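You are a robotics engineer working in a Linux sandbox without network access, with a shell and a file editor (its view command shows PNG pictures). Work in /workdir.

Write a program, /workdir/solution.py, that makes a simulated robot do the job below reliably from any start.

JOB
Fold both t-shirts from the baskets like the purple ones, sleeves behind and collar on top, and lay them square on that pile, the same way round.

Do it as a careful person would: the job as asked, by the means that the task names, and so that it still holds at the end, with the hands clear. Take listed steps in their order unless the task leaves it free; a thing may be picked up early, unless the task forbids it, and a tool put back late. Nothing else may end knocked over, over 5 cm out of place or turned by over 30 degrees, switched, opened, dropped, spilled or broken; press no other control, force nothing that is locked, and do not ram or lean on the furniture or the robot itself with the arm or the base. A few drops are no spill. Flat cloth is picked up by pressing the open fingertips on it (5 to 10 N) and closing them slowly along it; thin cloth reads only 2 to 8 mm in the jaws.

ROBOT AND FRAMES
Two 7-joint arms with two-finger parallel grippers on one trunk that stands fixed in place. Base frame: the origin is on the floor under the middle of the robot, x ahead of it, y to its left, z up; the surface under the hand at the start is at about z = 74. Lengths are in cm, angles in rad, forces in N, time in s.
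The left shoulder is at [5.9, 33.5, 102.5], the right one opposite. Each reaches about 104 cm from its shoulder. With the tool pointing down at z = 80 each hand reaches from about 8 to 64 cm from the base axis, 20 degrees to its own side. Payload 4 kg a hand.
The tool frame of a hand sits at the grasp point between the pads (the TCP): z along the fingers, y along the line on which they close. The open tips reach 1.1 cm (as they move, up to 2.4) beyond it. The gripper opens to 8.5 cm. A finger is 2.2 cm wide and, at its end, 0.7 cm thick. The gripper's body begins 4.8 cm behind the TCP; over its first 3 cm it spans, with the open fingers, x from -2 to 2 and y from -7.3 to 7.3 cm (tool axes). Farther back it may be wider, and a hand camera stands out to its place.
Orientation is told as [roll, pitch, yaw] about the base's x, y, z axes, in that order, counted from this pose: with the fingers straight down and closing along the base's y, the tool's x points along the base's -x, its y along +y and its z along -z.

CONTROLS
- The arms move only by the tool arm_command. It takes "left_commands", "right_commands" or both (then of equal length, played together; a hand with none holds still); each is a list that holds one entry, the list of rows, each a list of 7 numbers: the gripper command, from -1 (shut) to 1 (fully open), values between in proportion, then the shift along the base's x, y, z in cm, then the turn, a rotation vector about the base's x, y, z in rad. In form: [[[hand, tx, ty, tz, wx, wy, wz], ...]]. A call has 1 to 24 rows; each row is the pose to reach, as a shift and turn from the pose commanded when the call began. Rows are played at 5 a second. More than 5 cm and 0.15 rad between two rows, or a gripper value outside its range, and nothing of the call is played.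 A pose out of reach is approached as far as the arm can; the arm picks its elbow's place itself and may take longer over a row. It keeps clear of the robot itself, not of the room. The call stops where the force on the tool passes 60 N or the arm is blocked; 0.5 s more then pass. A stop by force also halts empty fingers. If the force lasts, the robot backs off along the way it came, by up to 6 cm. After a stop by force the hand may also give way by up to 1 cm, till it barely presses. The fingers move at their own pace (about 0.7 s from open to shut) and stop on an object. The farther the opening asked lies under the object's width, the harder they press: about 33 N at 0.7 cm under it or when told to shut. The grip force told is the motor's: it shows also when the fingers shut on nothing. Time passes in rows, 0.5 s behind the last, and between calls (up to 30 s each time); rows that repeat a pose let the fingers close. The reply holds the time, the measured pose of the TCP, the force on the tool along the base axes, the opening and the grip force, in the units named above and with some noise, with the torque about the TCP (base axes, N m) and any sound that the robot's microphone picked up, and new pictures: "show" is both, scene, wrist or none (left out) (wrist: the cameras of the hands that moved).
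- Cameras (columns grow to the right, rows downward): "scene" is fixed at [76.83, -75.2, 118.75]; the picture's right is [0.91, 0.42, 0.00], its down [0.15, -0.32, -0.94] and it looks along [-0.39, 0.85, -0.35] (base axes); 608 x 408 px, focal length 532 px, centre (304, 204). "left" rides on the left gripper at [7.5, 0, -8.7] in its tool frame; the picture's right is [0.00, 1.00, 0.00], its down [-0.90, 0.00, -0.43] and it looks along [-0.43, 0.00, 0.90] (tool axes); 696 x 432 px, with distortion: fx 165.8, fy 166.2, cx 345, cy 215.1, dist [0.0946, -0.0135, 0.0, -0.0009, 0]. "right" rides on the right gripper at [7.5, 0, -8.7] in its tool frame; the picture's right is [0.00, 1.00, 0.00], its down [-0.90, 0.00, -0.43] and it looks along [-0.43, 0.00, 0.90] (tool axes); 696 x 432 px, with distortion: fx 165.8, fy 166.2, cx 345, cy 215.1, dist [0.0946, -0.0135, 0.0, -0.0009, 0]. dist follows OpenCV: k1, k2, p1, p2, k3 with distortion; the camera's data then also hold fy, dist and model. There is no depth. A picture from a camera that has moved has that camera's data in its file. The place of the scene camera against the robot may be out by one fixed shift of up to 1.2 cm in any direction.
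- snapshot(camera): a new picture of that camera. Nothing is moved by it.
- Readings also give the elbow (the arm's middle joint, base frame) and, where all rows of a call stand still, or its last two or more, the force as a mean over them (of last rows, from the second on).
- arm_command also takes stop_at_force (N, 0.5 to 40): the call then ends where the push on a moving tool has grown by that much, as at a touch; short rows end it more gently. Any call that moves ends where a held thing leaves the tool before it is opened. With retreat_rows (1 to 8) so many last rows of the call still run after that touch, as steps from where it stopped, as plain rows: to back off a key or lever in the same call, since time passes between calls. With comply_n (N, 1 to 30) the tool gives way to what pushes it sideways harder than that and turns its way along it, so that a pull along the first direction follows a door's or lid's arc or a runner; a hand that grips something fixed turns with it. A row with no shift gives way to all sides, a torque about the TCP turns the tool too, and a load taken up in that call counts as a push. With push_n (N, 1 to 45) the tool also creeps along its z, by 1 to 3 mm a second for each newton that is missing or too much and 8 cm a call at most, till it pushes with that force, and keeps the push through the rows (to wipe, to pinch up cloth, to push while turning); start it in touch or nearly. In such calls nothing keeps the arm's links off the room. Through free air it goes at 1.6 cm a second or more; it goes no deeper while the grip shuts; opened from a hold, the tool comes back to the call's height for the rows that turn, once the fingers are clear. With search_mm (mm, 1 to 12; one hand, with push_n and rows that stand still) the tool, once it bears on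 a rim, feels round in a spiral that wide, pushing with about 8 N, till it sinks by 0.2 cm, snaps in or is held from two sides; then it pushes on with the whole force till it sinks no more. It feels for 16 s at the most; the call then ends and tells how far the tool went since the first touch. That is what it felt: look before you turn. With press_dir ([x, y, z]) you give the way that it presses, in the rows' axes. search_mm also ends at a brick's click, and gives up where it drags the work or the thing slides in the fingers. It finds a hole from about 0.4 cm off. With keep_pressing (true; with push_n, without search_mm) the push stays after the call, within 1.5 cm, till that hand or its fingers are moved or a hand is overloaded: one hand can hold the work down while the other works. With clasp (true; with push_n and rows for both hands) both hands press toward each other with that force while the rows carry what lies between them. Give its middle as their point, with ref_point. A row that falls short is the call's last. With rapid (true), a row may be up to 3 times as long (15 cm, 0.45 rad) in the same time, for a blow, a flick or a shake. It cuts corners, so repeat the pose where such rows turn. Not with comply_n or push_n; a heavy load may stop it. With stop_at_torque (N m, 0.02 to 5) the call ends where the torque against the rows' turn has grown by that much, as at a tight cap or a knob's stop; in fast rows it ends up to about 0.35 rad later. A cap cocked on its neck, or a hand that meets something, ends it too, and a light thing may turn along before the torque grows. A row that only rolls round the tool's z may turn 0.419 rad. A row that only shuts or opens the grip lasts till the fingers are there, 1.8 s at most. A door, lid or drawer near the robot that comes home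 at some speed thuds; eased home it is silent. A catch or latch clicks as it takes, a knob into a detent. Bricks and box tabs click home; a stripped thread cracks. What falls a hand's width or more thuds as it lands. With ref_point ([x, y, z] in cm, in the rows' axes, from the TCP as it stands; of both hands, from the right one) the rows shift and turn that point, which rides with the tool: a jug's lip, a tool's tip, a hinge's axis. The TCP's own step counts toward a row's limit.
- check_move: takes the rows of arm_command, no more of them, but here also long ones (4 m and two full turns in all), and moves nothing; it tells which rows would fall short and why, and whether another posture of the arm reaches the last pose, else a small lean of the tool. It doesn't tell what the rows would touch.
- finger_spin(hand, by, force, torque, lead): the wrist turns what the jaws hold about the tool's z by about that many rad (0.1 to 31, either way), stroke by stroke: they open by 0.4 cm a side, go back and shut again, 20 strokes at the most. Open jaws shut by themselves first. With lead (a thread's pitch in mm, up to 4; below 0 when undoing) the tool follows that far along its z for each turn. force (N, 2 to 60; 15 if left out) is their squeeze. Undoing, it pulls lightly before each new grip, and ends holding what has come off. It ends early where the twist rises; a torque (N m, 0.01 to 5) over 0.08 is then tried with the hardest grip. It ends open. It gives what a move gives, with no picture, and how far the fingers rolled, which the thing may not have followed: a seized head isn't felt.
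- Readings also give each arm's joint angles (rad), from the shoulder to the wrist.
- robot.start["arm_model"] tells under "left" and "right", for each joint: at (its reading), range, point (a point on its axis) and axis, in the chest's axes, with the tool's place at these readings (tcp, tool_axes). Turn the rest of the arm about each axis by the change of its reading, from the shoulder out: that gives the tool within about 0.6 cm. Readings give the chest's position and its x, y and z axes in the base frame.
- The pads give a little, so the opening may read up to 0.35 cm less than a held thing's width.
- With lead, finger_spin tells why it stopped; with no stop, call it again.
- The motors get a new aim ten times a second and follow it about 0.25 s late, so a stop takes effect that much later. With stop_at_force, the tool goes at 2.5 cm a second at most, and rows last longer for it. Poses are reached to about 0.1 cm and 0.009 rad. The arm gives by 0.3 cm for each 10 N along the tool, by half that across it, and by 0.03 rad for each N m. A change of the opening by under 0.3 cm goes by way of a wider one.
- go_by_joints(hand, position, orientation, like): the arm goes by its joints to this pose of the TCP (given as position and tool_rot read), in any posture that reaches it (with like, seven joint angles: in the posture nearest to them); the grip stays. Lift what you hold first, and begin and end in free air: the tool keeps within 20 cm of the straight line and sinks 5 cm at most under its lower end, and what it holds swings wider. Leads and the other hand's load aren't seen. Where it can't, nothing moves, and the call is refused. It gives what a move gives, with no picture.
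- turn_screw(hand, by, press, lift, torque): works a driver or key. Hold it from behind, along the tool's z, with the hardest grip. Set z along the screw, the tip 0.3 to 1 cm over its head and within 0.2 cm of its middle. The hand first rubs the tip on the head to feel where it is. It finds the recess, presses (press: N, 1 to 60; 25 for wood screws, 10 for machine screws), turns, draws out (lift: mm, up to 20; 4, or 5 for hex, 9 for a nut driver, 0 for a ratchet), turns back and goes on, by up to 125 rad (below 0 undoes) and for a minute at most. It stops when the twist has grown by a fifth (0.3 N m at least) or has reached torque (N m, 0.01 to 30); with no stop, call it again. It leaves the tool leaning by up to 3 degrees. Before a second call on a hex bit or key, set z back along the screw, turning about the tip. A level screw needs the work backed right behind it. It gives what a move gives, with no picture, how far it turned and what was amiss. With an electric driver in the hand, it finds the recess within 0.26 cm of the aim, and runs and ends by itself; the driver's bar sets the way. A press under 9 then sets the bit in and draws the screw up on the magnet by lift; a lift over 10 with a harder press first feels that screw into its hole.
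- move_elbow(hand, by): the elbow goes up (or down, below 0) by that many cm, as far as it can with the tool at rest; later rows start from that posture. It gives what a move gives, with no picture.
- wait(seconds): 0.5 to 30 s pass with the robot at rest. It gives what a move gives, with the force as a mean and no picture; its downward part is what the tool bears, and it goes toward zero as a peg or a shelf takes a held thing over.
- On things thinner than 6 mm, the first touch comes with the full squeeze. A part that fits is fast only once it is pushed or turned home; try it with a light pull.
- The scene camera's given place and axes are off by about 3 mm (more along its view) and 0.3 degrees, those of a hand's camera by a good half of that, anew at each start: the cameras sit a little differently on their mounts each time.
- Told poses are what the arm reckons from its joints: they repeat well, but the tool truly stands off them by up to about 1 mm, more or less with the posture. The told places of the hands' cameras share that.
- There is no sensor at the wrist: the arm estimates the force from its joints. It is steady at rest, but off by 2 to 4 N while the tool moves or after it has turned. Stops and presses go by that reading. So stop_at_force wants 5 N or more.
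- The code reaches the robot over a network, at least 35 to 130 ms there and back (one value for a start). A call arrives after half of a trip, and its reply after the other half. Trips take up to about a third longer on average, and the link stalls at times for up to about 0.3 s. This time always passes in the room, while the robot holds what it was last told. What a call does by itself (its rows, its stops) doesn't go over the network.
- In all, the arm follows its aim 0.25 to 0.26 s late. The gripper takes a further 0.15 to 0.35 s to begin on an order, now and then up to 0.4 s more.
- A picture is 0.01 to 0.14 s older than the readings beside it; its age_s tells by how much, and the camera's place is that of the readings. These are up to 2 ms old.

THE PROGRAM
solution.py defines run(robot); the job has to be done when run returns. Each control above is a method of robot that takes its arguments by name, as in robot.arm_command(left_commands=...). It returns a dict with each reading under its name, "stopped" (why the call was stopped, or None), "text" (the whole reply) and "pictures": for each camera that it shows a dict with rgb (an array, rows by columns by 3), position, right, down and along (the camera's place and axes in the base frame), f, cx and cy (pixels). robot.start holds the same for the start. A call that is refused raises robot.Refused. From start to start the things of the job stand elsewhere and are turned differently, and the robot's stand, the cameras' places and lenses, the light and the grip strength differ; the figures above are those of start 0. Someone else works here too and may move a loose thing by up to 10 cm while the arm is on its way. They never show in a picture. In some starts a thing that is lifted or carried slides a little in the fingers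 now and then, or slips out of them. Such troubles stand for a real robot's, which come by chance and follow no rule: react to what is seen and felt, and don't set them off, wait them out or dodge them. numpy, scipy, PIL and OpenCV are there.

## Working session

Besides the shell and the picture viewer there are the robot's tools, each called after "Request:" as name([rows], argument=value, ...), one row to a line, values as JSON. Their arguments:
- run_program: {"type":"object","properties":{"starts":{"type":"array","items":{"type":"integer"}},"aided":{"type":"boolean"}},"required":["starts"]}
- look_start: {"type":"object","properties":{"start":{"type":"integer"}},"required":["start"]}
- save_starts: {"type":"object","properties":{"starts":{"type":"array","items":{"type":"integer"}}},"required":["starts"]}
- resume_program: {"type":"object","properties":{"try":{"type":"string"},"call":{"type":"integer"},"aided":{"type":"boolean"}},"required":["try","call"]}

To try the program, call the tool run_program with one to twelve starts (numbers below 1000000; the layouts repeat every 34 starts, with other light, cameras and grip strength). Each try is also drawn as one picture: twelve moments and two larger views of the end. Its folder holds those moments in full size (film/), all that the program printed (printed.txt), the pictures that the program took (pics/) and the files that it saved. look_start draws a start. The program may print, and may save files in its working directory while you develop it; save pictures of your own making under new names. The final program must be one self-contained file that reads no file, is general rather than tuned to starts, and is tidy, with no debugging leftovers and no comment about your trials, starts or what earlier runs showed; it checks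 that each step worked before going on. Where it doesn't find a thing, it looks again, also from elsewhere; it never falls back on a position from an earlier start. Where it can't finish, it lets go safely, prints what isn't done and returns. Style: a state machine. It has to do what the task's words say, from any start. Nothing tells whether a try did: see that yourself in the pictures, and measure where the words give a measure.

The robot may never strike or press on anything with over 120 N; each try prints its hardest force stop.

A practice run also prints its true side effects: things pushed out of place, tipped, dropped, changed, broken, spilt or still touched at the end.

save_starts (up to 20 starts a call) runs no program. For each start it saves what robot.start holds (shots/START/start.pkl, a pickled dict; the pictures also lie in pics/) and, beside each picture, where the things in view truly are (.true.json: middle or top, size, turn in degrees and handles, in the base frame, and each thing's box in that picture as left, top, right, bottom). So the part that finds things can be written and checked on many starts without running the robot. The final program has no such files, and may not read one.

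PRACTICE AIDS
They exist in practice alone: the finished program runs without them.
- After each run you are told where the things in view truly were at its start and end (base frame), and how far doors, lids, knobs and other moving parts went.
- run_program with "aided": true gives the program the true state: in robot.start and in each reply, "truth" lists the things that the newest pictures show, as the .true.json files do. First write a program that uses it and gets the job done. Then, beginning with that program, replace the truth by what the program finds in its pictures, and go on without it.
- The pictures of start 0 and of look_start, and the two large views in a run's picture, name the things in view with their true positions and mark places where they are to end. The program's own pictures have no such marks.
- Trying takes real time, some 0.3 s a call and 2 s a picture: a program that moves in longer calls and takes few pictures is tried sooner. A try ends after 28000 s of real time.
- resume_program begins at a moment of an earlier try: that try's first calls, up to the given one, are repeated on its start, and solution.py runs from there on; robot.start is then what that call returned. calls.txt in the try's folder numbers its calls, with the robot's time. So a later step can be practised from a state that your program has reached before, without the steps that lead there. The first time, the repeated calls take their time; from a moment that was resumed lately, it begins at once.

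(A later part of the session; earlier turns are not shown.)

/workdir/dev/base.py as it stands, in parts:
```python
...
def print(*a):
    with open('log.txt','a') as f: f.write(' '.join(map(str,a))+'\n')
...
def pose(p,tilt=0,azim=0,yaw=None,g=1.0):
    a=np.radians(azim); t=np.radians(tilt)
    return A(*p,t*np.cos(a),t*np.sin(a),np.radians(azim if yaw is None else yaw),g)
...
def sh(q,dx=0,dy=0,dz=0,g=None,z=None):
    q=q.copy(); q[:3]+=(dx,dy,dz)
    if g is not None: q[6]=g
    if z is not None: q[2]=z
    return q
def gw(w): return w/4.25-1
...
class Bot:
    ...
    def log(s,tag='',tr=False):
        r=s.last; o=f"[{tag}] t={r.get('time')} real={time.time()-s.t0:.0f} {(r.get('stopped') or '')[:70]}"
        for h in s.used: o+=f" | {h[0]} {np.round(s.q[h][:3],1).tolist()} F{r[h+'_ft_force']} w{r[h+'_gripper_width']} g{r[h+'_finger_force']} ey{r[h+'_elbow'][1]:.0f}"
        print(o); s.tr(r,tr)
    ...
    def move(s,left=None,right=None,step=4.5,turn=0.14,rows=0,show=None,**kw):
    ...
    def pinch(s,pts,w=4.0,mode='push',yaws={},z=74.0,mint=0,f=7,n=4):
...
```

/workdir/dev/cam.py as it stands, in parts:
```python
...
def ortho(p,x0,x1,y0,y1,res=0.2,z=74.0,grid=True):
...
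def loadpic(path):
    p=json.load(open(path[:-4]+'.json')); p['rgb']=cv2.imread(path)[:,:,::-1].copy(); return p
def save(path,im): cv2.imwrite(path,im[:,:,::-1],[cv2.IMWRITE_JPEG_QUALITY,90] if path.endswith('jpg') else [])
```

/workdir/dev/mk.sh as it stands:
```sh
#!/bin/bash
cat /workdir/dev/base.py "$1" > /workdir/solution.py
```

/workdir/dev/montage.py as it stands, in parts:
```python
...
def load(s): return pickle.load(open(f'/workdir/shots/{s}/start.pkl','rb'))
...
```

Request:
run_program(starts=[4,38,72,106,140,174], aided=true)

```text
start 4: the program crashed; ended at 8 s after 2 calls; force stops 1, the hardest at 60 N; side effects: club basket is still touched; picture: runs/010_start4/film.png
truly, at the start (base frame, cm): yellow t-shirt middle [39.0, 36.3, 77.0], its own corners (two of the hem, then the upper outer ends) [[37.3, 37.2, 74.5], [40.2, 31.1, 74.5], [42.0, 27.3, 74.9], [33.1, 44.2, 74.5]], the middle of its top edge [38.0, 24.8, 74.5], 24% lying open; orange t-shirt middle [50.0, -33.0, 77.0], its own corners (two of the hem, then the upper outer ends) [[51.6, -34.2, 74.5], [49.4, -27.7, 74.5], [48.1, -23.7, 74.9], [55.0, -41.5, 74.5]], the middle of its top edge [52.3, -21.8, 74.5], 23% lying open; cream basket middle [39.6, 34.6, 76.0], turned -95.0 degrees; folded purple t-shirt middle [69.5, 34.6, 77.1], turned -89.0 degrees; folded purple t-shirt middle [70.5, 35.0, 75.0], turned -91.0 degrees; grey basket middle [49.6, -31.3, 76.0], turned -102.0 degrees
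truly, at the end (base frame, cm): yellow t-shirt middle [39.2, 36.4, 77.0], its own corners (two of the hem, then the upper outer ends) [[37.5, 37.3, 74.5], [40.4, 31.2, 74.5], [42.2, 27.3, 74.9], [33.3, 44.3, 74.5]], the middle of its top edge [38.1, 24.9, 74.5], 24% lying open; orange t-shirt middle [50.0, -33.0, 77.0], its own corners (two of the hem, then the upper outer ends) [[51.6, -34.2, 74.5], [49.4, -27.7, 74.5], [48.1, -23.7, 74.9], [55.0, -41.5, 74.5]], the middle of its top edge [52.3, -21.8, 74.5], 23% lying open; cream basket middle [39.8, 34.7, 76.0], turned -96.0 degrees; grey basket middle [49.6, -31.3, 76.0], turned -102.0 degrees; folded purple t-shirt middle [69.5, 34.6, 77.1], turned -89.0 degrees; folded purple t-shirt middle [70.5, 35.0, 75.0], turned -91.0 degrees; pink kit box inner wall middle [41.2, -63.1, 74.1], turned to 0.0 degrees (shut 90.0, open 0.0); pink kit box wall top middle [41.2, -65.9, 74.1], turned to -0.0 degrees (shut 90.0, open 0.0)
truly, parts that move: pink kit box inner wall turns from 90 (shut) to 0 (open) degrees: 0 at the start, 0 to 0 on the way, 0 at the end; pink kit box wall top turns from 90 (shut) to 0 (open) degrees: -0 at the start, -0 to -0 on the way, -0 at the end
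Traceback (most recent call last):
  File "solution.py", line 104, in run
    b.pinch({'left':(31.5,43.7)},w,mode,{'left':-45},z=74.6,n=n)
    ~~~~~~~^^^^^^^^^^^^^^^^^^^^^^^^^^^^^^^^^^^^^^^^^^^^^^^^^^^^^
  File "solution.py", line 90, in pinch
    s.move(**{h:[sh(q,dz=10),sh(q,dz=1.2)] for h,q in Q.items()}); s.log('above')
    ~~~~~~^^^^^^^^^^^^^^^^^^^^^^^^^^^^^^^^^^^^^^^^^^^^^^^^^^^^^^^
  File "solution.py", line 80, in move
    print('SHORT',round(err,1),rep['stopped'],[l[:200] for l in rep['text'].split('\n') if 'short by' in l][:2]); raise RuntimeError('short')
                                                                                                                  ^^^^^^^^^^^^^^^^^^^^^^^^^^^
RuntimeError: short

start 38: the program ran to its end; ended at 49 s after 15 calls; force stops 0; side effects: none; picture: runs/010_start38/film.png
truly, at the start (base frame, cm): yellow t-shirt middle [39.0, 36.3, 77.0], its own corners (two of the hem, then the upper outer ends) [[37.3, 37.2, 74.5], [40.2, 31.1, 74.5], [42.0, 27.3, 74.9], [33.1, 44.2, 74.5]], the middle of its top edge [38.0, 24.8, 74.5], 24% lying open; orange t-shirt middle [50.0, -33.0, 77.0], its own corners (two of the hem, then the upper outer ends) [[51.6, -34.2, 74.5], [49.4, -27.7, 74.5], [48.1, -23.7, 74.9], [55.0, -41.5, 74.5]], the middle of its top edge [52.3, -21.8, 74.5], 23% lying open; cream basket middle [39.6, 34.6, 76.0], turned -95.0 degrees; folded purple t-shirt middle [69.5, 34.6, 77.1], turned -89.0 degrees; folded purple t-shirt middle [70.5, 35.0, 75.0], turned -91.0 degrees; grey basket middle [49.6, -31.3, 76.0], turned -102.0 degrees
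truly, at the end (base frame, cm): yellow t-shirt middle [39.5, 1.9, 74.6], its own corners (two of the hem, then the upper outer ends) [[58.4, 19.1, 74.3], [60.1, -12.3, 74.6], [28.7, -23.0, 74.9], [28.5, 17.2, 75.4]], the middle of its top edge [36.6, 0.3, 74.2], 74% lying open; orange t-shirt middle [50.0, -33.0, 77.0], its own corners (two of the hem, then the upper outer ends) [[51.6, -34.2, 74.5], [49.4, -27.7, 74.5], [48.1, -23.7, 74.9], [55.0, -41.5, 74.5]], the middle of its top edge [52.3, -21.8, 74.5], 23% lying open; grey basket middle [49.6, -31.3, 76.0], turned -102.0 degrees; pink kit box inner wall middle [41.2, -63.1, 74.1], turned to 0.0 degrees (shut 90.0, open 0.0); pink kit box wall top middle [41.2, -65.9, 74.1], turned to -0.0 degrees (shut 90.0, open 0.0); cream basket middle [39.3, 34.7, 76.0], turned -95.0 degrees
truly, parts that move: pink kit box inner wall turns from 90 (shut) to 0 (open) degrees: 0 at the start, 0 to 0 on the way, 0 at the end; pink kit box wall top turns from 90 (shut) to 0 (open) degrees: -0 at the start, -0 to -0 on the way, -0 at the end

start 72: the program ran to its end; ended at 47 s after 14 calls; force stops 0; side effects: none; picture: runs/010_start72/film.png
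truly, at the start (base frame, cm): yellow t-shirt middle [39.0, 36.3, 77.0], its own corners (two of the hem, then the upper outer ends) [[37.3, 37.2, 74.5], [40.2, 31.1, 74.5], [42.0, 27.3, 74.9], [33.1, 44.2, 74.5]], the middle of its top edge [38.0, 24.8, 74.5], 24% lying open; orange t-shirt middle [50.0, -33.0, 77.0], its own corners (two of the hem, then the upper outer ends) [[51.6, -34.2, 74.5], [49.4, -27.7, 74.5], [48.1, -23.7, 74.9], [55.0, -41.5, 74.5]], the middle of its top edge [52.3, -21.8, 74.5], 23% lying open; cream basket middle [39.6, 34.6, 76.0], turned -95.0 degrees; folded purple t-shirt middle [69.5, 34.6, 77.1], turned -89.0 degrees; folded purple t-shirt middle [70.5, 35.0, 75.0], turned -91.0 degrees; grey basket middle [49.6, -31.3, 76.0], turned -102.0 degrees
truly, at the end (base frame, cm): yellow t-shirt middle [39.9, 0.5, 74.7], its own corners (two of the hem, then the upper outer ends) [[58.4, 18.2, 74.3], [61.3, -12.5, 74.2], [29.0, -23.7, 75.3], [28.3, 17.4, 75.1]], the middle of its top edge [37.2, -1.4, 74.2], 75% lying open; orange t-shirt middle [50.0, -33.0, 77.0], its own corners (two of the hem, then the upper outer ends) [[51.6, -34.2, 74.5], [49.4, -27.7, 74.5], [48.1, -23.7, 74.9], [55.0, -41.5, 74.5]], the middle of its top edge [52.3, -21.8, 74.5], 23% lying open; grey basket middle [49.6, -31.3, 76.0], turned -102.0 degrees; pink kit box inner wall middle [41.2, -63.1, 74.1], turned to 0.0 degrees (shut 90.0, open 0.0); cream basket middle [39.6, 34.6, 76.0], turned -95.0 degrees; pink kit box wall top middle [41.2, -65.9, 74.1], turned to -0.0 degrees (shut 90.0, open 0.0)
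truly, parts that move: pink kit box inner wall turns from 90 (shut) to 0 (open) degrees: 0 at the start, 0 to 0 on the way, 0 at the end; pink kit box wall top turns from 90 (shut) to 0 (open) degrees: -0 at the start, -0 to -0 on the way, -0 at the end

start 106: the program ran to its end; ended at 43 s after 15 calls; force stops 0; side effects: none; picture: runs/010_start106/film.png
truly, at the start (base frame, cm): yellow t-shirt middle [39.0, 36.3, 77.0], its own corners (two of the hem, then the upper outer ends) [[37.3, 37.2, 74.5], [40.2, 31.1, 74.5], [42.0, 27.3, 74.9], [33.1, 44.2, 74.5]], the middle of its top edge [38.0, 24.8, 74.5], 24% lying open; orange t-shirt middle [50.0, -33.0, 77.0], its own corners (two of the hem, then the upper outer ends) [[51.6, -34.2, 74.5], [49.4, -27.7, 74.5], [48.1, -23.7, 74.9], [55.0, -41.5, 74.5]], the middle of its top edge [52.3, -21.8, 74.5], 23% lying open; cream basket middle [39.6, 34.6, 76.0], turned -95.0 degrees; grey basket middle [49.6, -31.3, 76.0], turned -102.0 degrees; folded purple t-shirt middle [69.5, 34.6, 77.1], turned -89.0 degrees; folded purple t-shirt middle [70.5, 35.0, 75.0], turned -91.0 degrees
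truly, at the end (base frame, cm): yellow t-shirt middle [39.4, 2.3, 74.7], its own corners (two of the hem, then the upper outer ends) [[56.3, 20.5, 75.6], [58.4, -7.4, 74.2], [29.4, -22.5, 74.6], [29.5, 17.5, 75.2]], the middle of its top edge [36.7, 0.2, 74.2], 71% lying open; orange t-shirt middle [50.0, -33.0, 77.0], its own corners (two of the hem, then the upper outer ends) [[51.6, -34.2, 74.5], [49.4, -27.7, 74.5], [48.1, -23.7, 74.9], [55.0, -41.5, 74.5]], the middle of its top edge [52.3, -21.8, 74.5], 23% lying open; grey basket middle [49.6, -31.3, 76.0], turned -102.0 degrees; pink kit box inner wall middle [41.2, -63.1, 74.1], turned to 0.0 degrees (shut 90.0, open 0.0); pink kit box wall top middle [41.2, -65.9, 74.1], turned to -0.0 degrees (shut 90.0, open 0.0); cream basket middle [39.5, 34.7, 76.0], turned -95.0 degrees
truly, parts that move: pink kit box inner wall turns from 90 (shut) to 0 (open) degrees: 0 at the start, 0 to 0 on the way, 0 at the end; pink kit box wall top turns from 90 (shut) to 0 (open) degrees: -0 at the start, -0 to -0 on the way, -0 at the end

start 140: the program crashed; ended at 9 s after 3 calls; force stops 1, the hardest at 60 N; side effects: club basket is still touched; picture: runs/010_start140/film.png
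truly, at the start (base frame, cm): yellow t-shirt middle [39.0, 36.3, 77.0], its own corners (two of the hem, then the upper outer ends) [[37.3, 37.2, 74.5], [40.2, 31.1, 74.5], [42.0, 27.3, 74.9], [33.1, 44.2, 74.5]], the middle of its top edge [38.0, 24.8, 74.5], 24% lying open; orange t-shirt middle [50.0, -33.0, 77.0], its own corners (two of the hem, then the upper outer ends) [[51.6, -34.2, 74.5], [49.4, -27.7, 74.5], [48.1, -23.7, 74.9], [55.0, -41.5, 74.5]], the middle of its top edge [52.3, -21.8, 74.5], 23% lying open; cream basket middle [39.6, 34.6, 76.0], turned -95.0 degrees; folded purple t-shirt middle [69.5, 34.6, 77.1], turned -89.0 degrees; folded purple t-shirt middle [70.5, 35.0, 75.0], turned -91.0 degrees; grey basket middle [49.6, -31.3, 76.0], turned -102.0 degrees
truly, at the end (base frame, cm): yellow t-shirt middle [39.0, 36.3, 77.0], its own corners (two of the hem, then the upper outer ends) [[37.3, 37.2, 74.5], [40.2, 31.1, 74.5], [42.0, 27.3, 74.9], [33.1, 44.2, 74.5]], the middle of its top edge [38.0, 24.8, 74.5], 24% lying open; orange t-shirt middle [50.0, -33.0, 77.0], its own corners (two of the hem, then the upper outer ends) [[51.6, -34.2, 74.5], [49.4, -27.7, 74.5], [48.1, -23.7, 74.9], [55.0, -41.5, 74.5]], the middle of its top edge [52.3, -21.8, 74.5], 23% lying open; cream basket middle [39.6, 34.6, 76.0], turned -95.0 degrees; grey basket middle [49.6, -31.3, 76.0], turned -102.0 degrees; folded purple t-shirt middle [69.5, 34.6, 77.1], turned -89.0 degrees; folded purple t-shirt middle [70.5, 35.0, 75.0], turned -91.0 degrees; pink kit box inner wall middle [41.2, -63.1, 74.1], turned to 0.0 degrees (shut 90.0, open 0.0); pink kit box wall top middle [41.2, -65.9, 74.1], turned to -0.0 degrees (shut 90.0, open 0.0)
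truly, parts that move: pink kit box inner wall turns from 90 (shut) to 0 (open) degrees: 0 at the start, 0 to 0 on the way, 0 at the end; pink kit box wall top turns from 90 (shut) to 0 (open) degrees: -0 at the start, -0 to -0 on the way, -0 at the end
Traceback (most recent call last):
  File "solution.py", line 104, in run
    b.pinch({'left':(31.5,43.7)},w,mode,{'left':-45},z=74.6,n=n)
    ~~~~~~~^^^^^^^^^^^^^^^^^^^^^^^^^^^^^^^^^^^^^^^^^^^^^^^^^^^^^
  File "solution.py", line 90, in pinch
    s.move(**{h:[sh(q,dz=10),sh(q,dz=1.2)] for h,q in Q.items()}); s.log('above')
    ~~~~~~^^^^^^^^^^^^^^^^^^^^^^^^^^^^^^^^^^^^^^^^^^^^^^^^^^^^^^^
  File "solution.py", line 80, in move
    print('SHORT',round(err,1),rep['stopped'],[l[:200] for l in rep['text'].split('\n') if 'short by' in l][:2]); raise RuntimeError('short')
                                                                                                                  ^^^^^^^^^^^^^^^^^^^^^^^^^^^
RuntimeError: short

start 174: the program ran to its end; ended at 46 s after 14 calls; force stops 0; side effects: none; picture: runs/010_start174/film.png
truly, at the start (base frame, cm): yellow t-shirt middle [39.0, 36.3, 77.0], its own corners (two of the hem, then the upper outer ends) [[37.3, 37.2, 74.5], [40.2, 31.1, 74.5], [42.0, 27.3, 74.9], [33.1, 44.2, 74.5]], the middle of its top edge [38.0, 24.8, 74.5], 24% lying open; orange t-shirt middle [50.0, -33.0, 77.0], its own corners (two of the hem, then the upper outer ends) [[51.6, -34.2, 74.5], [49.4, -27.7, 74.5], [48.1, -23.7, 74.9], [55.0, -41.5, 74.5]], the middle of its top edge [52.3, -21.8, 74.5], 23% lying open; cream basket middle [39.6, 34.6, 76.0], turned -95.0 degrees; folded purple t-shirt middle [69.5, 34.6, 77.1], turned -89.0 degrees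; grey basket middle [49.6, -31.3, 76.0], turned -102.0 degrees; folded purple t-shirt middle [70.5, 35.0, 75.0], turned -91.0 degrees
truly, at the end (base frame, cm): yellow t-shirt middle [39.5, -0.6, 74.7], its own corners (two of the hem, then the upper outer ends) [[58.3, 16.6, 74.4], [57.8, -10.6, 74.2], [29.6, -23.8, 75.2], [31.0, 18.1, 74.1]], the middle of its top edge [37.1, -3.2, 74.2], 73% lying open; orange t-shirt middle [50.0, -33.0, 77.0], its own corners (two of the hem, then the upper outer ends) [[51.6, -34.2, 74.5], [49.4, -27.7, 74.5], [48.1, -23.7, 74.9], [55.0, -41.5, 74.5]], the middle of its top edge [52.3, -21.8, 74.5], 23% lying open; grey basket middle [49.6, -31.3, 76.0], turned -102.0 degrees; pink kit box inner wall middle [41.2, -63.1, 74.1], turned to 0.0 degrees (shut 90.0, open 0.0); pink kit box wall top middle [41.2, -65.9, 74.1], turned to -0.0 degrees (shut 90.0, open 0.0); cream basket middle [39.6, 34.6, 76.0], turned -95.0 degrees
truly, parts that move: pink kit box inner wall turns from 90 (shut) to 0 (open) degrees: 0 at the start, 0 to 0 on the way, 0 at the end; pink kit box wall top turns from 90 (shut) to 0 (open) degrees: -0 at the start, -0 to -0 on the way, -0 at the end
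```

```bash
cd /workdir; for d in runs/010*; do echo $d; cut -c1-175 $d/log.txt | grep -v -e '^\[above' -e '^\[turn' -e '^\[la' -e '^\[press'; done
```

```text
runs/010_start106
0.4 3 2 180.0 180.11459155902614
[pinch] t=13.4 real=48  | l [31.5, 43.7, 77.6] F[-4.5, 5.2, 1.2] w0.49 g11.2 ey38
[look] t=25.1 real=124  | l [48.0, 3.9, 105.0] F[-3.8, 5.2, 1.9] w8.51 g0.1 ey25
    oc [[56.5, 6.3, 74.2], [72.2, 3.7, 74.6], [68.7, -10.7, 74.4], [30.7, 3.6, 74.8]] neck [49.6, -1.9, 74.2] open 0.47 top 78.4
[pinch] t=32.6 real=151  | l [30.7, 3.6, 77.0] F[-3.5, 3.3, 4.0] w0.56 g19.9 ey15 | r [68.7, -10.7, 77.0] F[-0.7, -5.0, 5.3] w0.04 g27.7 ey-19
[hang] t=36.6 real=181  | l [64.0, 22.1, 115.9] F[-2.6, 4.7, 2.7] w0.52 g27.7 ey30 | r [63.9, -18.0, 116.0] F[1.0, -6.8, 3.9] w0.04 g28.1 ey-30
    oc [[68.0, 24.7, 86.0], [68.6, -4.6, 80.1], [65.1, -17.6, 113.2], [64.9, 21.6, 113.1]] neck [63.5, 5.2, 103.6] open 0.18 top 115.8
[look] t=43.3 real=226  | l [48.1, 4.0, 104.9] F[-3.6, 4.1, 1.1] w8.51 g0.1 ey23 | r [40.0, -35.0, 105.0] F[0.6, -6.0, 5.1] w8.51 g0.0 ey-32
    oc [[56.3, 20.5, 75.6], [58.4, -7.4, 74.2], [29.4, -22.5, 74.6], [29.5, 17.5, 75.2]] neck [36.7, 0.2, 74.2] open 0.71 top 78.0
runs/010_start140
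push 5 3 180.0 180.0
SHORT 1.9 stopped in row 7 (left hand): the force on the tool passed its limit at 60 N (the readings are from after the stop); the commanded pose is now the measured one []
runs/010_start174
push 2.2 1 -179.88540844097383 180.0
[pinch] t=12.4 real=55  | l [31.5, 43.7, 77.4] F[-3.2, -0.4, 5.0] w0.33 g25.5 ey43
[look] t=24.2 real=133  | l [48.1, 4.0, 105.0] F[-3.4, 0.3, 2.8] w8.51 g0.0 ey29
    oc [[53.7, 6.1, 74.1], [72.2, 0.1, 74.2], [68.8, -8.1, 74.4], [30.3, 6.3, 74.1]] neck [49.2, -0.2, 74.2] open 0.43 top 78.3
[pinch] t=35.2 real=191  | l [30.2, 6.3, 77.0] F[-3.2, -0.5, 7.1] w0.48 g3.8 ey21 | r [68.9, -8.0, 76.7] F[5.5, 2.8, 6.6] w0.33 g25.4 ey-17
[hang] t=39.0 real=226  | l [64.1, 22.0, 115.9] F[-1.8, 0.9, 2.1] w0.29 g24.5 ey37 | r [63.9, -18.1, 115.2] F[6.1, 5.8, -5.8] w0.33 g24.9 ey-30
    oc [[70.2, 23.3, 87.7], [67.5, -5.8, 80.2], [65.7, -17.5, 113.3], [65.2, 21.6, 110.7]] neck [65.0, 2.3, 103.8] open 0.21 top 115.0
[look] t=45.5 real=267  | l [48.0, 3.9, 104.9] F[-3.7, 0.0, 1.9] w8.51 g0.2 ey27 | r [40.0, -35.0, 105.0] F[5.0, 5.5, -5.8] w8.51 g0.1 ey-32
    oc [[58.3, 16.6, 74.4], [57.8, -10.6, 74.2], [29.6, -23.8, 75.2], [31.0, 18.1, 74.1]] neck [37.1, -3.2, 74.2] open 0.73 top 77.9
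runs/010_start38
0.3 4 4 180.0 180.11459155902614
[pinch] t=18.7 real=95  | l [31.4, 43.7, 77.5] F[-3.1, -1.5, -0.7] w0.39 g40.8 ey38
[look] t=30.3 real=169  | l [48.1, 3.9, 105.0] F[-2.5, -1.7, -3.0] w8.46 g0.0 ey25
    oc [[54.2, 4.1, 74.2], [71.1, 9.9, 74.8], [68.8, -7.5, 74.4], [29.1, 2.1, 74.8]] neck [48.7, 1.7, 74.2] open 0.45 top 79.5
[pinch] t=37.3 real=194  | l [29.2, 2.0, 77.0] F[-1.8, -2.5, 4.8] w0.31 g40.8 ey14 | r [68.7, -7.6, 77.0] F[2.3, -3.2, -0.7] w0.23 g14.5 ey-17
[hang] t=41.8 real=227  | l [63.8, 22.0, 115.8] F[-2.2, -3.1, -0.7] w0.31 g40.7 ey30 | r [64.0, -18.0, 116.0] F[2.6, -4.0, -1.6] w0.23 g14.4 ey-30
    oc [[64.9, 22.3, 83.9], [65.0, -6.6, 80.1], [65.3, -17.6, 114.2], [64.5, 20.8, 113.3]] neck [63.6, 4.7, 104.1] open 0.14 top 114.9
[look] t=49.1 real=272  | l [48.0, 4.0, 105.0] F[-0.5, -1.1, -2.2] w8.46 g0.1 ey22 | r [39.9, -35.0, 105.0] F[3.0, -2.3, -0.6] w8.5 g0.2 ey-32
    oc [[58.4, 19.1, 74.3], [60.1, -12.3, 74.6], [28.7, -23.0, 74.9], [28.5, 17.2, 75.4]] neck [36.6, 0.3, 74.2] open 0.74 top 77.4
runs/010_start4
push 4 2 -179.94293340398696 180.1147061506616
SHORT 1.9 stopped in row 7 (left hand): the force on the tool passed its limit at 60 N (the readings are from after the stop); the commanded pose is now the measured one []
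runs/010_start72
push 3 1 -179.9997708165 180.0
[pinch] t=14.0 real=72  | l [31.6, 43.8, 77.2] F[-1.2, 1.6, 7.0] w0.45 g13.5 ey43
[look] t=26.1 real=143  | l [48.0, 4.0, 105.1] F[-2.2, -0.4, -2.0] w8.51 g0.1 ey30
    oc [[55.5, 5.3, 74.2], [72.8, 4.5, 74.6], [70.0, -8.2, 74.9], [29.0, 3.6, 74.1]] neck [48.5, -0.5, 74.2] open 0.46 top 79.3
[pinch] t=34.9 real=176  | l [29.2, 3.6, 76.9] F[-0.1, 3.3, 7.3] w0.35 g44.6 ey21 | r [70.1, -8.0, 76.7] F[-1.2, 0.1, 7.4] w0.19 g45.3 ey-15
[hang] t=39.4 real=222  | l [63.8, 22.0, 115.7] F[-0.7, 1.4, -3.5] w0.35 g44.6 ey38 | r [63.9, -18.0, 115.5] F[-1.2, 0.7, -0.8] w0.19 g44.7 ey-28
    oc [[65.6, 22.8, 84.6], [63.9, -6.4, 79.0], [64.9, -17.7, 113.4], [64.8, 21.4, 113.0]] neck [62.4, 3.5, 102.6] open 0.17 top 115.2
[look] t=47.0 real=274  | l [48.2, 4.1, 104.9] F[-1.1, 0.2, -2.0] w8.48 g0.1 ey28 | r [40.0, -35.0, 105.0] F[0.3, 0.8, 0.0] w8.51 g0.2 ey-31
    oc [[58.4, 18.2, 74.3], [61.3, -12.5, 74.2], [29.0, -23.7, 75.3], [28.3, 17.4, 75.1]] neck [37.2, -1.4, 74.2] open 0.75 top 78.0
```

```bash
cd /workdir; cat > /tmp/a.py <<'E'
import sys,glob; sys.path.insert(0,'/workdir/dev')
from cam import *
r=[];r2=[]
for n in (38,72,106,174):
    f=sorted(glob.glob(f'/workdir/runs/010_start{n}/pics/*left.png'))
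    r.append(ortho(loadpic(f[1]),24,78,-18,22,res=0.11,z=75))
    r2.append(ortho(loadpic(f[-1]),20,68,-32,28,res=0.0825*1,z=74.5))
a=np.hstack(r); b=np.vstack([np.hstack(r2[:2]),np.hstack(r2[2:])])
save('/workdir/view/a.jpg',np.vstack([a,cv2.resize(b,(a.shape[1],b.shape[0]))]))
E
python3 /tmp/a.py
```

```text
(no output)
```

View /workdir/view/a.jpg

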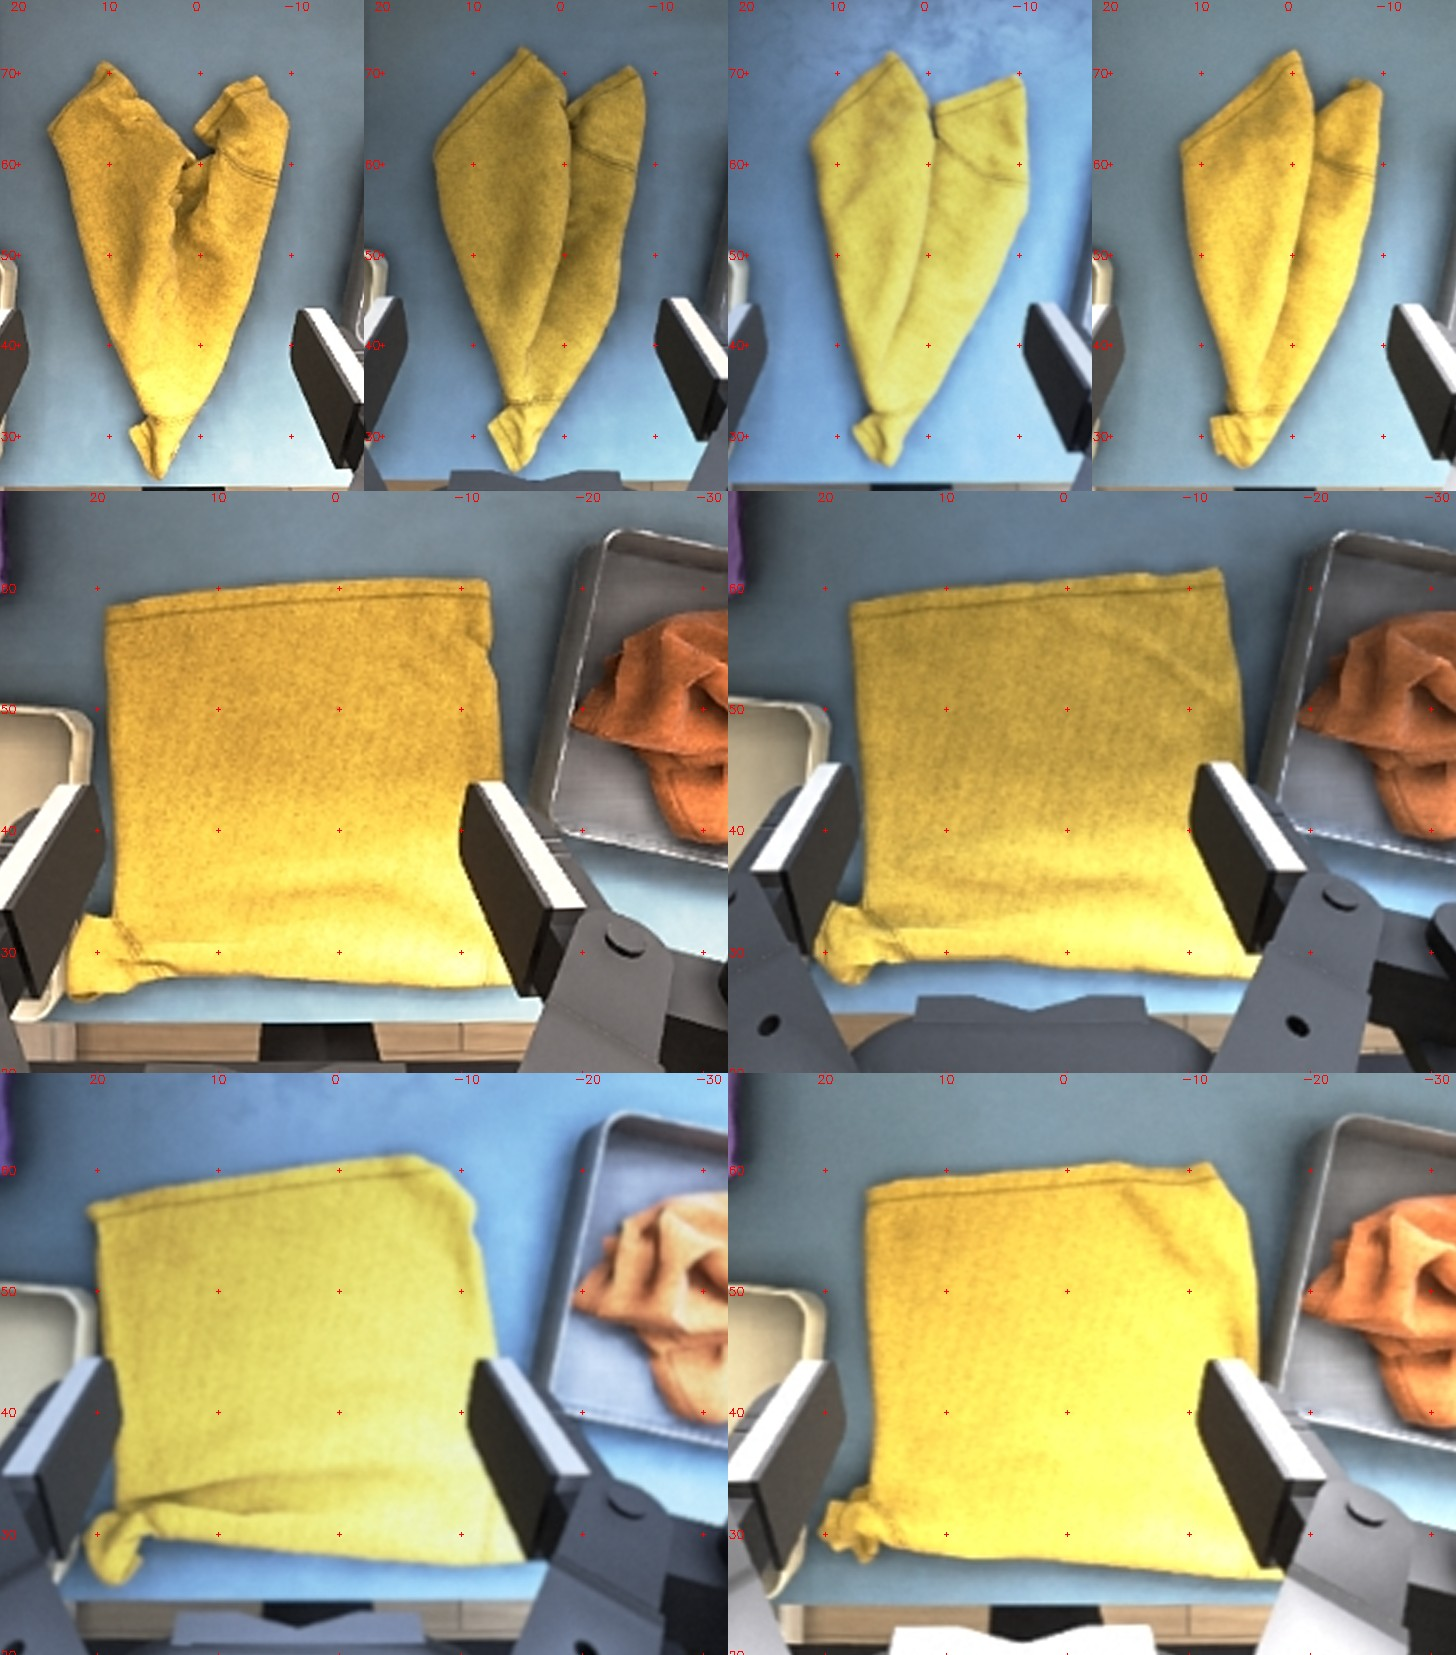

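```bash
cd /workdir; cat > dev/e5.py <<'E'
def run(robot):
    b=Bot(robot)
    b.move(left=pose((56,17,95),0,0,g=gw(3)),right=pose((58,-12,95),0,0,g=gw(3)))
    b.pinch({'left':(56.9,16.9),'right':(59.7,-11.2)},3,'push',{'left':0,'right':0},n=1)
    L,R=b.q['left'],b.q['right']
    b.move(left=[sh(L,dx=-3,dz=10),pose((42,17,119),25,0,g=-1),pose((66,16.5,119),35,0,g=-1)],right=[sh(R,dx=-3,dz=10),pose((42,-11.5,119),25,0,g=-1),pose((66,-12.5,119),35,0,g=-1)],show='both'); b.log('hang',True)
    P=[(68,113,35),(62,104,30),(38,82,0),(28,77.5,0)]
    b.move(left=[pose((x,16.5,z),t,0,g=-1) for x,z,t in P],right=[pose((x,-12.5,z),t,0,g=-1) for x,z,t in P]); b.log('laid')
    L,R=b.q['left'],b.q['right']
    b.move(left=[sh(L,g=0,dz=0.3),sh(L,g=0,dz=0.6),sh(L,dz=10,g=0),pose((48,2,100),25,0)],right=[sh(R,g=0,dz=0.3),sh(R,g=0,dz=0.6),sh(R,dz=10,g=0),pose((40,-35,105),0,0)],show='both'); b.log('look',True)
E
dev/mk.sh dev/e5.py; cat runs/010_start72/calls.txt | tail -2
```

```text
13 42.8 s arm_command
14 47.0 s arm_command
```

Request:
resume_program(try="010_start72", call=14, aided=true)

```text
start 72: the program ran to its end; ended at 70 s after 7 calls; force stops 0; side effects: none; picture: runs/011_start72/film.png
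truly, at the start (base frame, cm): yellow t-shirt middle [39.0, 36.3, 77.0], its own corners (two of the hem, then the upper outer ends) [[37.3, 37.2, 74.5], [40.2, 31.1, 74.5], [42.0, 27.3, 74.9], [33.1, 44.2, 74.5]], the middle of its top edge [38.0, 24.8, 74.5], 24% lying open; orange t-shirt middle [50.0, -33.0, 77.0], its own corners (two of the hem, then the upper outer ends) [[51.6, -34.2, 74.5], [49.4, -27.7, 74.5], [48.1, -23.7, 74.9], [55.0, -41.5, 74.5]], the middle of its top edge [52.3, -21.8, 74.5], 23% lying open; cream basket middle [39.6, 34.6, 76.0], turned -95.0 degrees; folded purple t-shirt middle [69.5, 34.6, 77.1], turned -89.0 degrees; folded purple t-shirt middle [70.5, 35.0, 75.0], turned -91.0 degrees; grey basket middle [49.6, -31.3, 76.0], turned -102.0 degrees
truly, at the end (base frame, cm): yellow t-shirt middle [45.9, 1.6, 74.6], its own corners (two of the hem, then the upper outer ends) [[30.0, 16.6, 75.8], [30.2, -11.1, 76.0], [59.0, -12.7, 75.3], [55.6, 23.7, 74.6]], the middle of its top edge [64.5, 0.4, 74.2], 84% lying open; orange t-shirt middle [50.0, -33.0, 77.0], its own corners (two of the hem, then the upper outer ends) [[51.6, -34.2, 74.5], [49.4, -27.7, 74.5], [48.1, -23.7, 74.9], [55.0, -41.5, 74.5]], the middle of its top edge [52.3, -21.8, 74.5], 23% lying open; grey basket middle [49.6, -31.3, 76.0], turned -102.0 degrees; pink kit box inner wall middle [41.2, -63.1, 74.1], turned to 0.0 degrees (shut 90.0, open 0.0); cream basket middle [39.6, 34.6, 76.0], turned -95.0 degrees; pink kit box wall top middle [41.2, -65.9, 74.1], turned to -0.0 degrees (shut 90.0, open 0.0)
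truly, parts that move: pink kit box inner wall turns from 90 (shut) to 0 (open) degrees: 0 at the start, 0 to 0 on the way, 0 at the end; pink kit box wall top turns from 90 (shut) to 0 (open) degrees: -0 at the start, -0 to -0 on the way, -0 at the end
```

```bash
cd /workdir; d=$(ls -d runs/* | tail -1); cut -c1-175 $d/log.txt; ls $d/pics/*.png; cat > /tmp/a.py <<'E'
import sys,glob; sys.path.insert(0,'/workdir/dev')
from cam import *
d=sys.argv[1]
f=sorted(glob.glob(f'{d}/pics/*left.png')); s=sorted(glob.glob(f'{d}/pics/*scene.png'))
a=ortho(loadpic(f[-1]),20,80,-30,34,res=0.0735,z=74.3)
b=np.vstack([loadpic(s[-2])['rgb'],loadpic(s[-1])['rgb']])
save('/workdir/view/a.jpg',np.hstack([a[:816],b]))
E
python3 /tmp/a.py $d
```

```text
[above] t=51.6 real=6  | l [56.9, 16.8, 77.5] F[-0.6, 1.6, -1.8] w3.04 g0.1 ey31 | r [59.7, -11.2, 77.6] F[0.1, 0.7, -0.5] w3.04 g0.0 ey-12
[press] t=52.6 real=10  | l [56.9, 16.8, 76.8] F[-1.0, 0.8, -0.4] w3.04 g0.1 ey31 | r [59.7, -11.2, 77.0] F[-0.4, 0.8, 0.0] w3.04 g0.0 ey-12
[pinch] t=58.2 real=45  | l [57.0, 16.8, 76.6] F[-2.8, 2.2, 6.1] w0.19 g44.6 ey30 | r [59.8, -11.0, 76.6] F[1.6, 0.4, 6.4] w0.29 g5.8 ey-12
[hang] t=63.0 real=73  | l [65.9, 16.7, 118.4] F[-2.9, -1.7, -1.4] w0.19 g44.5 ey33 | r [65.9, -12.6, 118.4] F[0.0, 1.2, -1.0] w0.29 g5.2 ey-19
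    oc [[68.6, 16.7, 117.3], [69.1, -12.5, 116.4], [64.7, -12.8, 81.9], [64.9, 21.1, 84.8]] neck [61.3, 1.0, 76.6] open 0.27 top 118.2
[laid] t=67.0 real=97  | l [27.9, 16.4, 77.6] F[-0.4, 0.9, -2.7] w0.19 g45.0 ey24 | r [28.0, -12.5, 77.5] F[0.4, 2.0, -1.0] w0.29 g5.5 ey-15
[look] t=70.0 real=112  | l [48.0, 2.0, 99.9] F[-2.0, 0.8, -3.3] w8.51 g0.0 ey26 | r [40.0, -35.0, 105.0] F[-0.1, 0.2, 0.3] w8.51 g0.1 ey-30
    oc [[30.0, 16.6, 75.8], [30.2, -11.1, 76.0], [59.0, -12.7, 75.3], [55.6, 23.7, 74.6]] neck [64.5, 0.4, 74.2] open 0.84 top 77.6
runs/011_start72/pics/021_left.png
runs/011_start72/pics/021_right.png
runs/011_start72/pics/021_scene.png
runs/011_start72/pics/028_left.png
runs/011_start72/pics/028_right.png
runs/011_start72/pics/028_scene.png
runs/011_start72/pics/030_left.png
runs/011_start72/pics/030_right.png
runs/011_start72/pics/030_scene.png
```

View /workdir/view/a.jpg

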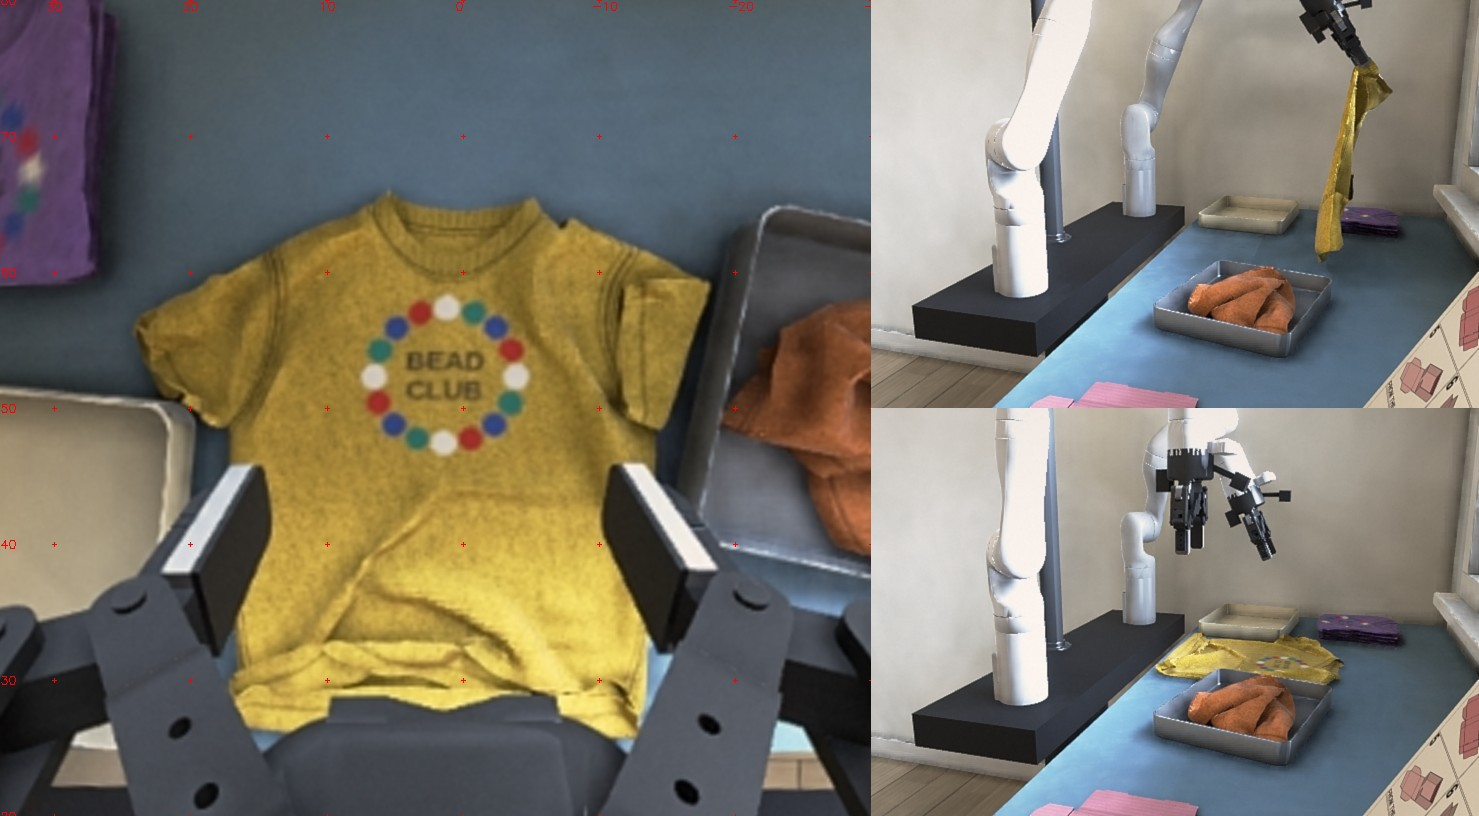

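```bash
cd /workdir; cat > /tmp/a.py <<'E'
import sys; sys.path.insert(0,'/workdir/dev')
from cam import *
out={}
for s in range(34):
    d=pickle.load(open(f'/workdir/shots/{s}/start.pkl','rb')); th={}
    for c in ('scene','right','left'):
        for t in json.load(open(f'/workdir/shots/{s}/pics/000_{c}.true.json'))['things']: th[t['name']]=t
    y=np.array(th['yellow t-shirt']['centre'][:2]); o=np.array(th['orange t-shirt']['centre'][:2])
    def bask(t,sg):
        n=np.array(t['neck'][:2])-np.array(t['centre'][:2]); a=np.arctan2(n[1],n[0])
        return np.array(t['centre'][:2])+1.7*np.array([np.cos(a+0.4),np.sin(a+0.4)]),a
    cb,ca=bask(th['yellow t-shirt'],1); gb,ga=bask(th['orange t-shirt'],-1)
    im=ortho(d['pictures']['right'],15,60,-10,30,res=0.25,grid=False).astype(float)
    blue=((im[...,2]-im[...,0])>8)&(im.sum(2)>150); rows=np.where(blue.mean(1)>0.3)[0]; x0=60-0.25*rows.max()
    im=ortho(d['pictures']['left'],50,115,20,95,res=0.25,z=78,grid=False); hsv=cv2.cvtColor(im,cv2.COLOR_RGB2HSV)
    m=(hsv[...,0]>122)&(hsv[...,0]<150)&(hsv[...,1]>70)&(hsv[...,2]>40); r,c=np.nonzero(m)
    pl=(115-0.25*np.median(r),95-0.25*np.median(c)) if len(r) else (0,0)
    out[s]=dict(x0=x0,cb=cb,ca=ca,gb=gb,ga=ga,pile=pl)
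    print(s,f'x0 {x0:.1f} pile {pl[0]:.0f} {pl[1]:.0f}',th.get('folded purple t-shirt',{}).get('centre',''),f'cream {cb[0]-x0:.0f} {cb[1]:.0f} {np.degrees(ca):.0f} grey {gb[0]-x0:.0f} {gb[1]:.0f} {np.degrees(ga):.0f} gap {cb[1]-gb[1]-28:.0f}')
pickle.dump(out,open('/workdir/dev/layouts.pkl','wb'))
E
python3 /tmp/a.py
```

```text
0 x0 38.8 pile 83 50  cream 15 53 -90 grey 23 -16 76 gap 41
1 x0 38.8 pile 83 40  cream 19 42 -92 grey 32 -27 79 gap 40
2 x0 44.0 pile 87 34  cream 16 34 -100 grey 16 -38 98 gap 44
3 x0 44.2 pile 88 34  cream 16 37 -91 grey 24 -35 75 gap 43
4 x0 24.0 pile 69 34 [70.5, 35.0, 75.0] cream 16 35 -95 grey 26 -31 78 gap 38
5 x0 33.8 pile 79 36 [80.5, 35.0, 75.0] cream 18 38 -89 grey 23 -36 91 gap 46
6 x0 44.0 pile 87 59  cream 15 62 -87 grey 25 -6 96 gap 40
7 x0 20.8 pile 63 65 [65.5, 70.0, 75.0] cream 18 71 -90 grey 15 7 93 gap 36
8 x0 16.5 pile 83 64  cream 44 64 -90 grey 55 -5 88 gap 41
9 x0 38.8 pile 82 30  cream 20 33 -90 grey 30 -35 59 gap 40
10 x0 44.0 pile 86 50  cream 17 49 -78 grey 17 -17 103 gap 37
11 x0 23.8 pile 68 35 [70.5, 34.9, 75.0] cream 20 36 -90 grey 33 -31 111 gap 39
12 x0 28.8 pile 73 50  cream 15 52 -97 grey 21 -19 91 gap 42
13 x0 16.2 pile 82 59  cream 40 61 -96 grey 50 -10 97 gap 43
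14 x0 39.2 pile 82 40 [85.5, 40.0, 75.0] cream 17 42 -89 grey 33 -25 71 gap 40
15 x0 18.5 pile 64 69 [65.5, 69.9, 75.0] cream 20 71 -90 grey 26 -2 87 gap 45
16 x0 34.0 pile 78 59 [80.5, 59.9, 75.0] cream 17 60 -84 grey 26 -5 83 gap 37
17 x0 15.5 pile 86 55  cream 44 57 -88 grey 66 -16 64 gap 44
18 x0 49.5 pile 87 49  cream 16 52 -94 grey 36 -26 93 gap 49
19 x0 15.2 pile 83 58  cream 41 61 -76 grey 55 -20 74 gap 53
20 x0 15.2 pile 82 40  cream 42 41 -85 grey 55 -30 111 gap 43
21 x0 18.8 pile 88 44  cream 42 45 -99 grey 61 -34 106 gap 50
22 x0 24.0 pile 69 34 [70.5, 34.9, 75.0] cream 18 37 -87 grey 25 -40 85 gap 50
23 x0 23.8 pile 68 35 [70.5, 35.0, 75.0] cream 15 36 -85 grey 18 -32 86 gap 40
24 x0 34.0 pile 78 44  cream 18 48 -87 grey 14 -26 88 gap 45
25 x0 38.8 pile 83 40  cream 18 40 -89 grey 36 -33 117 gap 45
26 x0 33.8 pile 78 64  cream 19 63 -85 grey 20 -5 78 gap 40
27 x0 44.0 pile 88 34  cream 16 34 -102 grey 38 -39 62 gap 45
28 x0 33.8 pile 78 34 [80.5, 35.0, 75.0] cream 19 36 -93 grey 23 -28 69 gap 36
29 x0 28.8 pile 73 39 [74.5, 39.6, 77.1] cream 16 40 -90 grey 31 -39 62 gap 51
30 x0 15.2 pile 60 81  cream 22 79 -81 grey 25 10 91 gap 41
31 x0 23.2 pile 67 36 [70.5, 34.9, 75.0] cream 17 35 -86 grey 21 -39 79 gap 46
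32 x0 44.2 pile 88 54  cream 15 55 -94 grey 28 -17 104 gap 44
33 x0 16.2 pile 69 34 [70.5, 35.0, 75.0] cream 27 35 -93 grey 32 -41 114 gap 48
```

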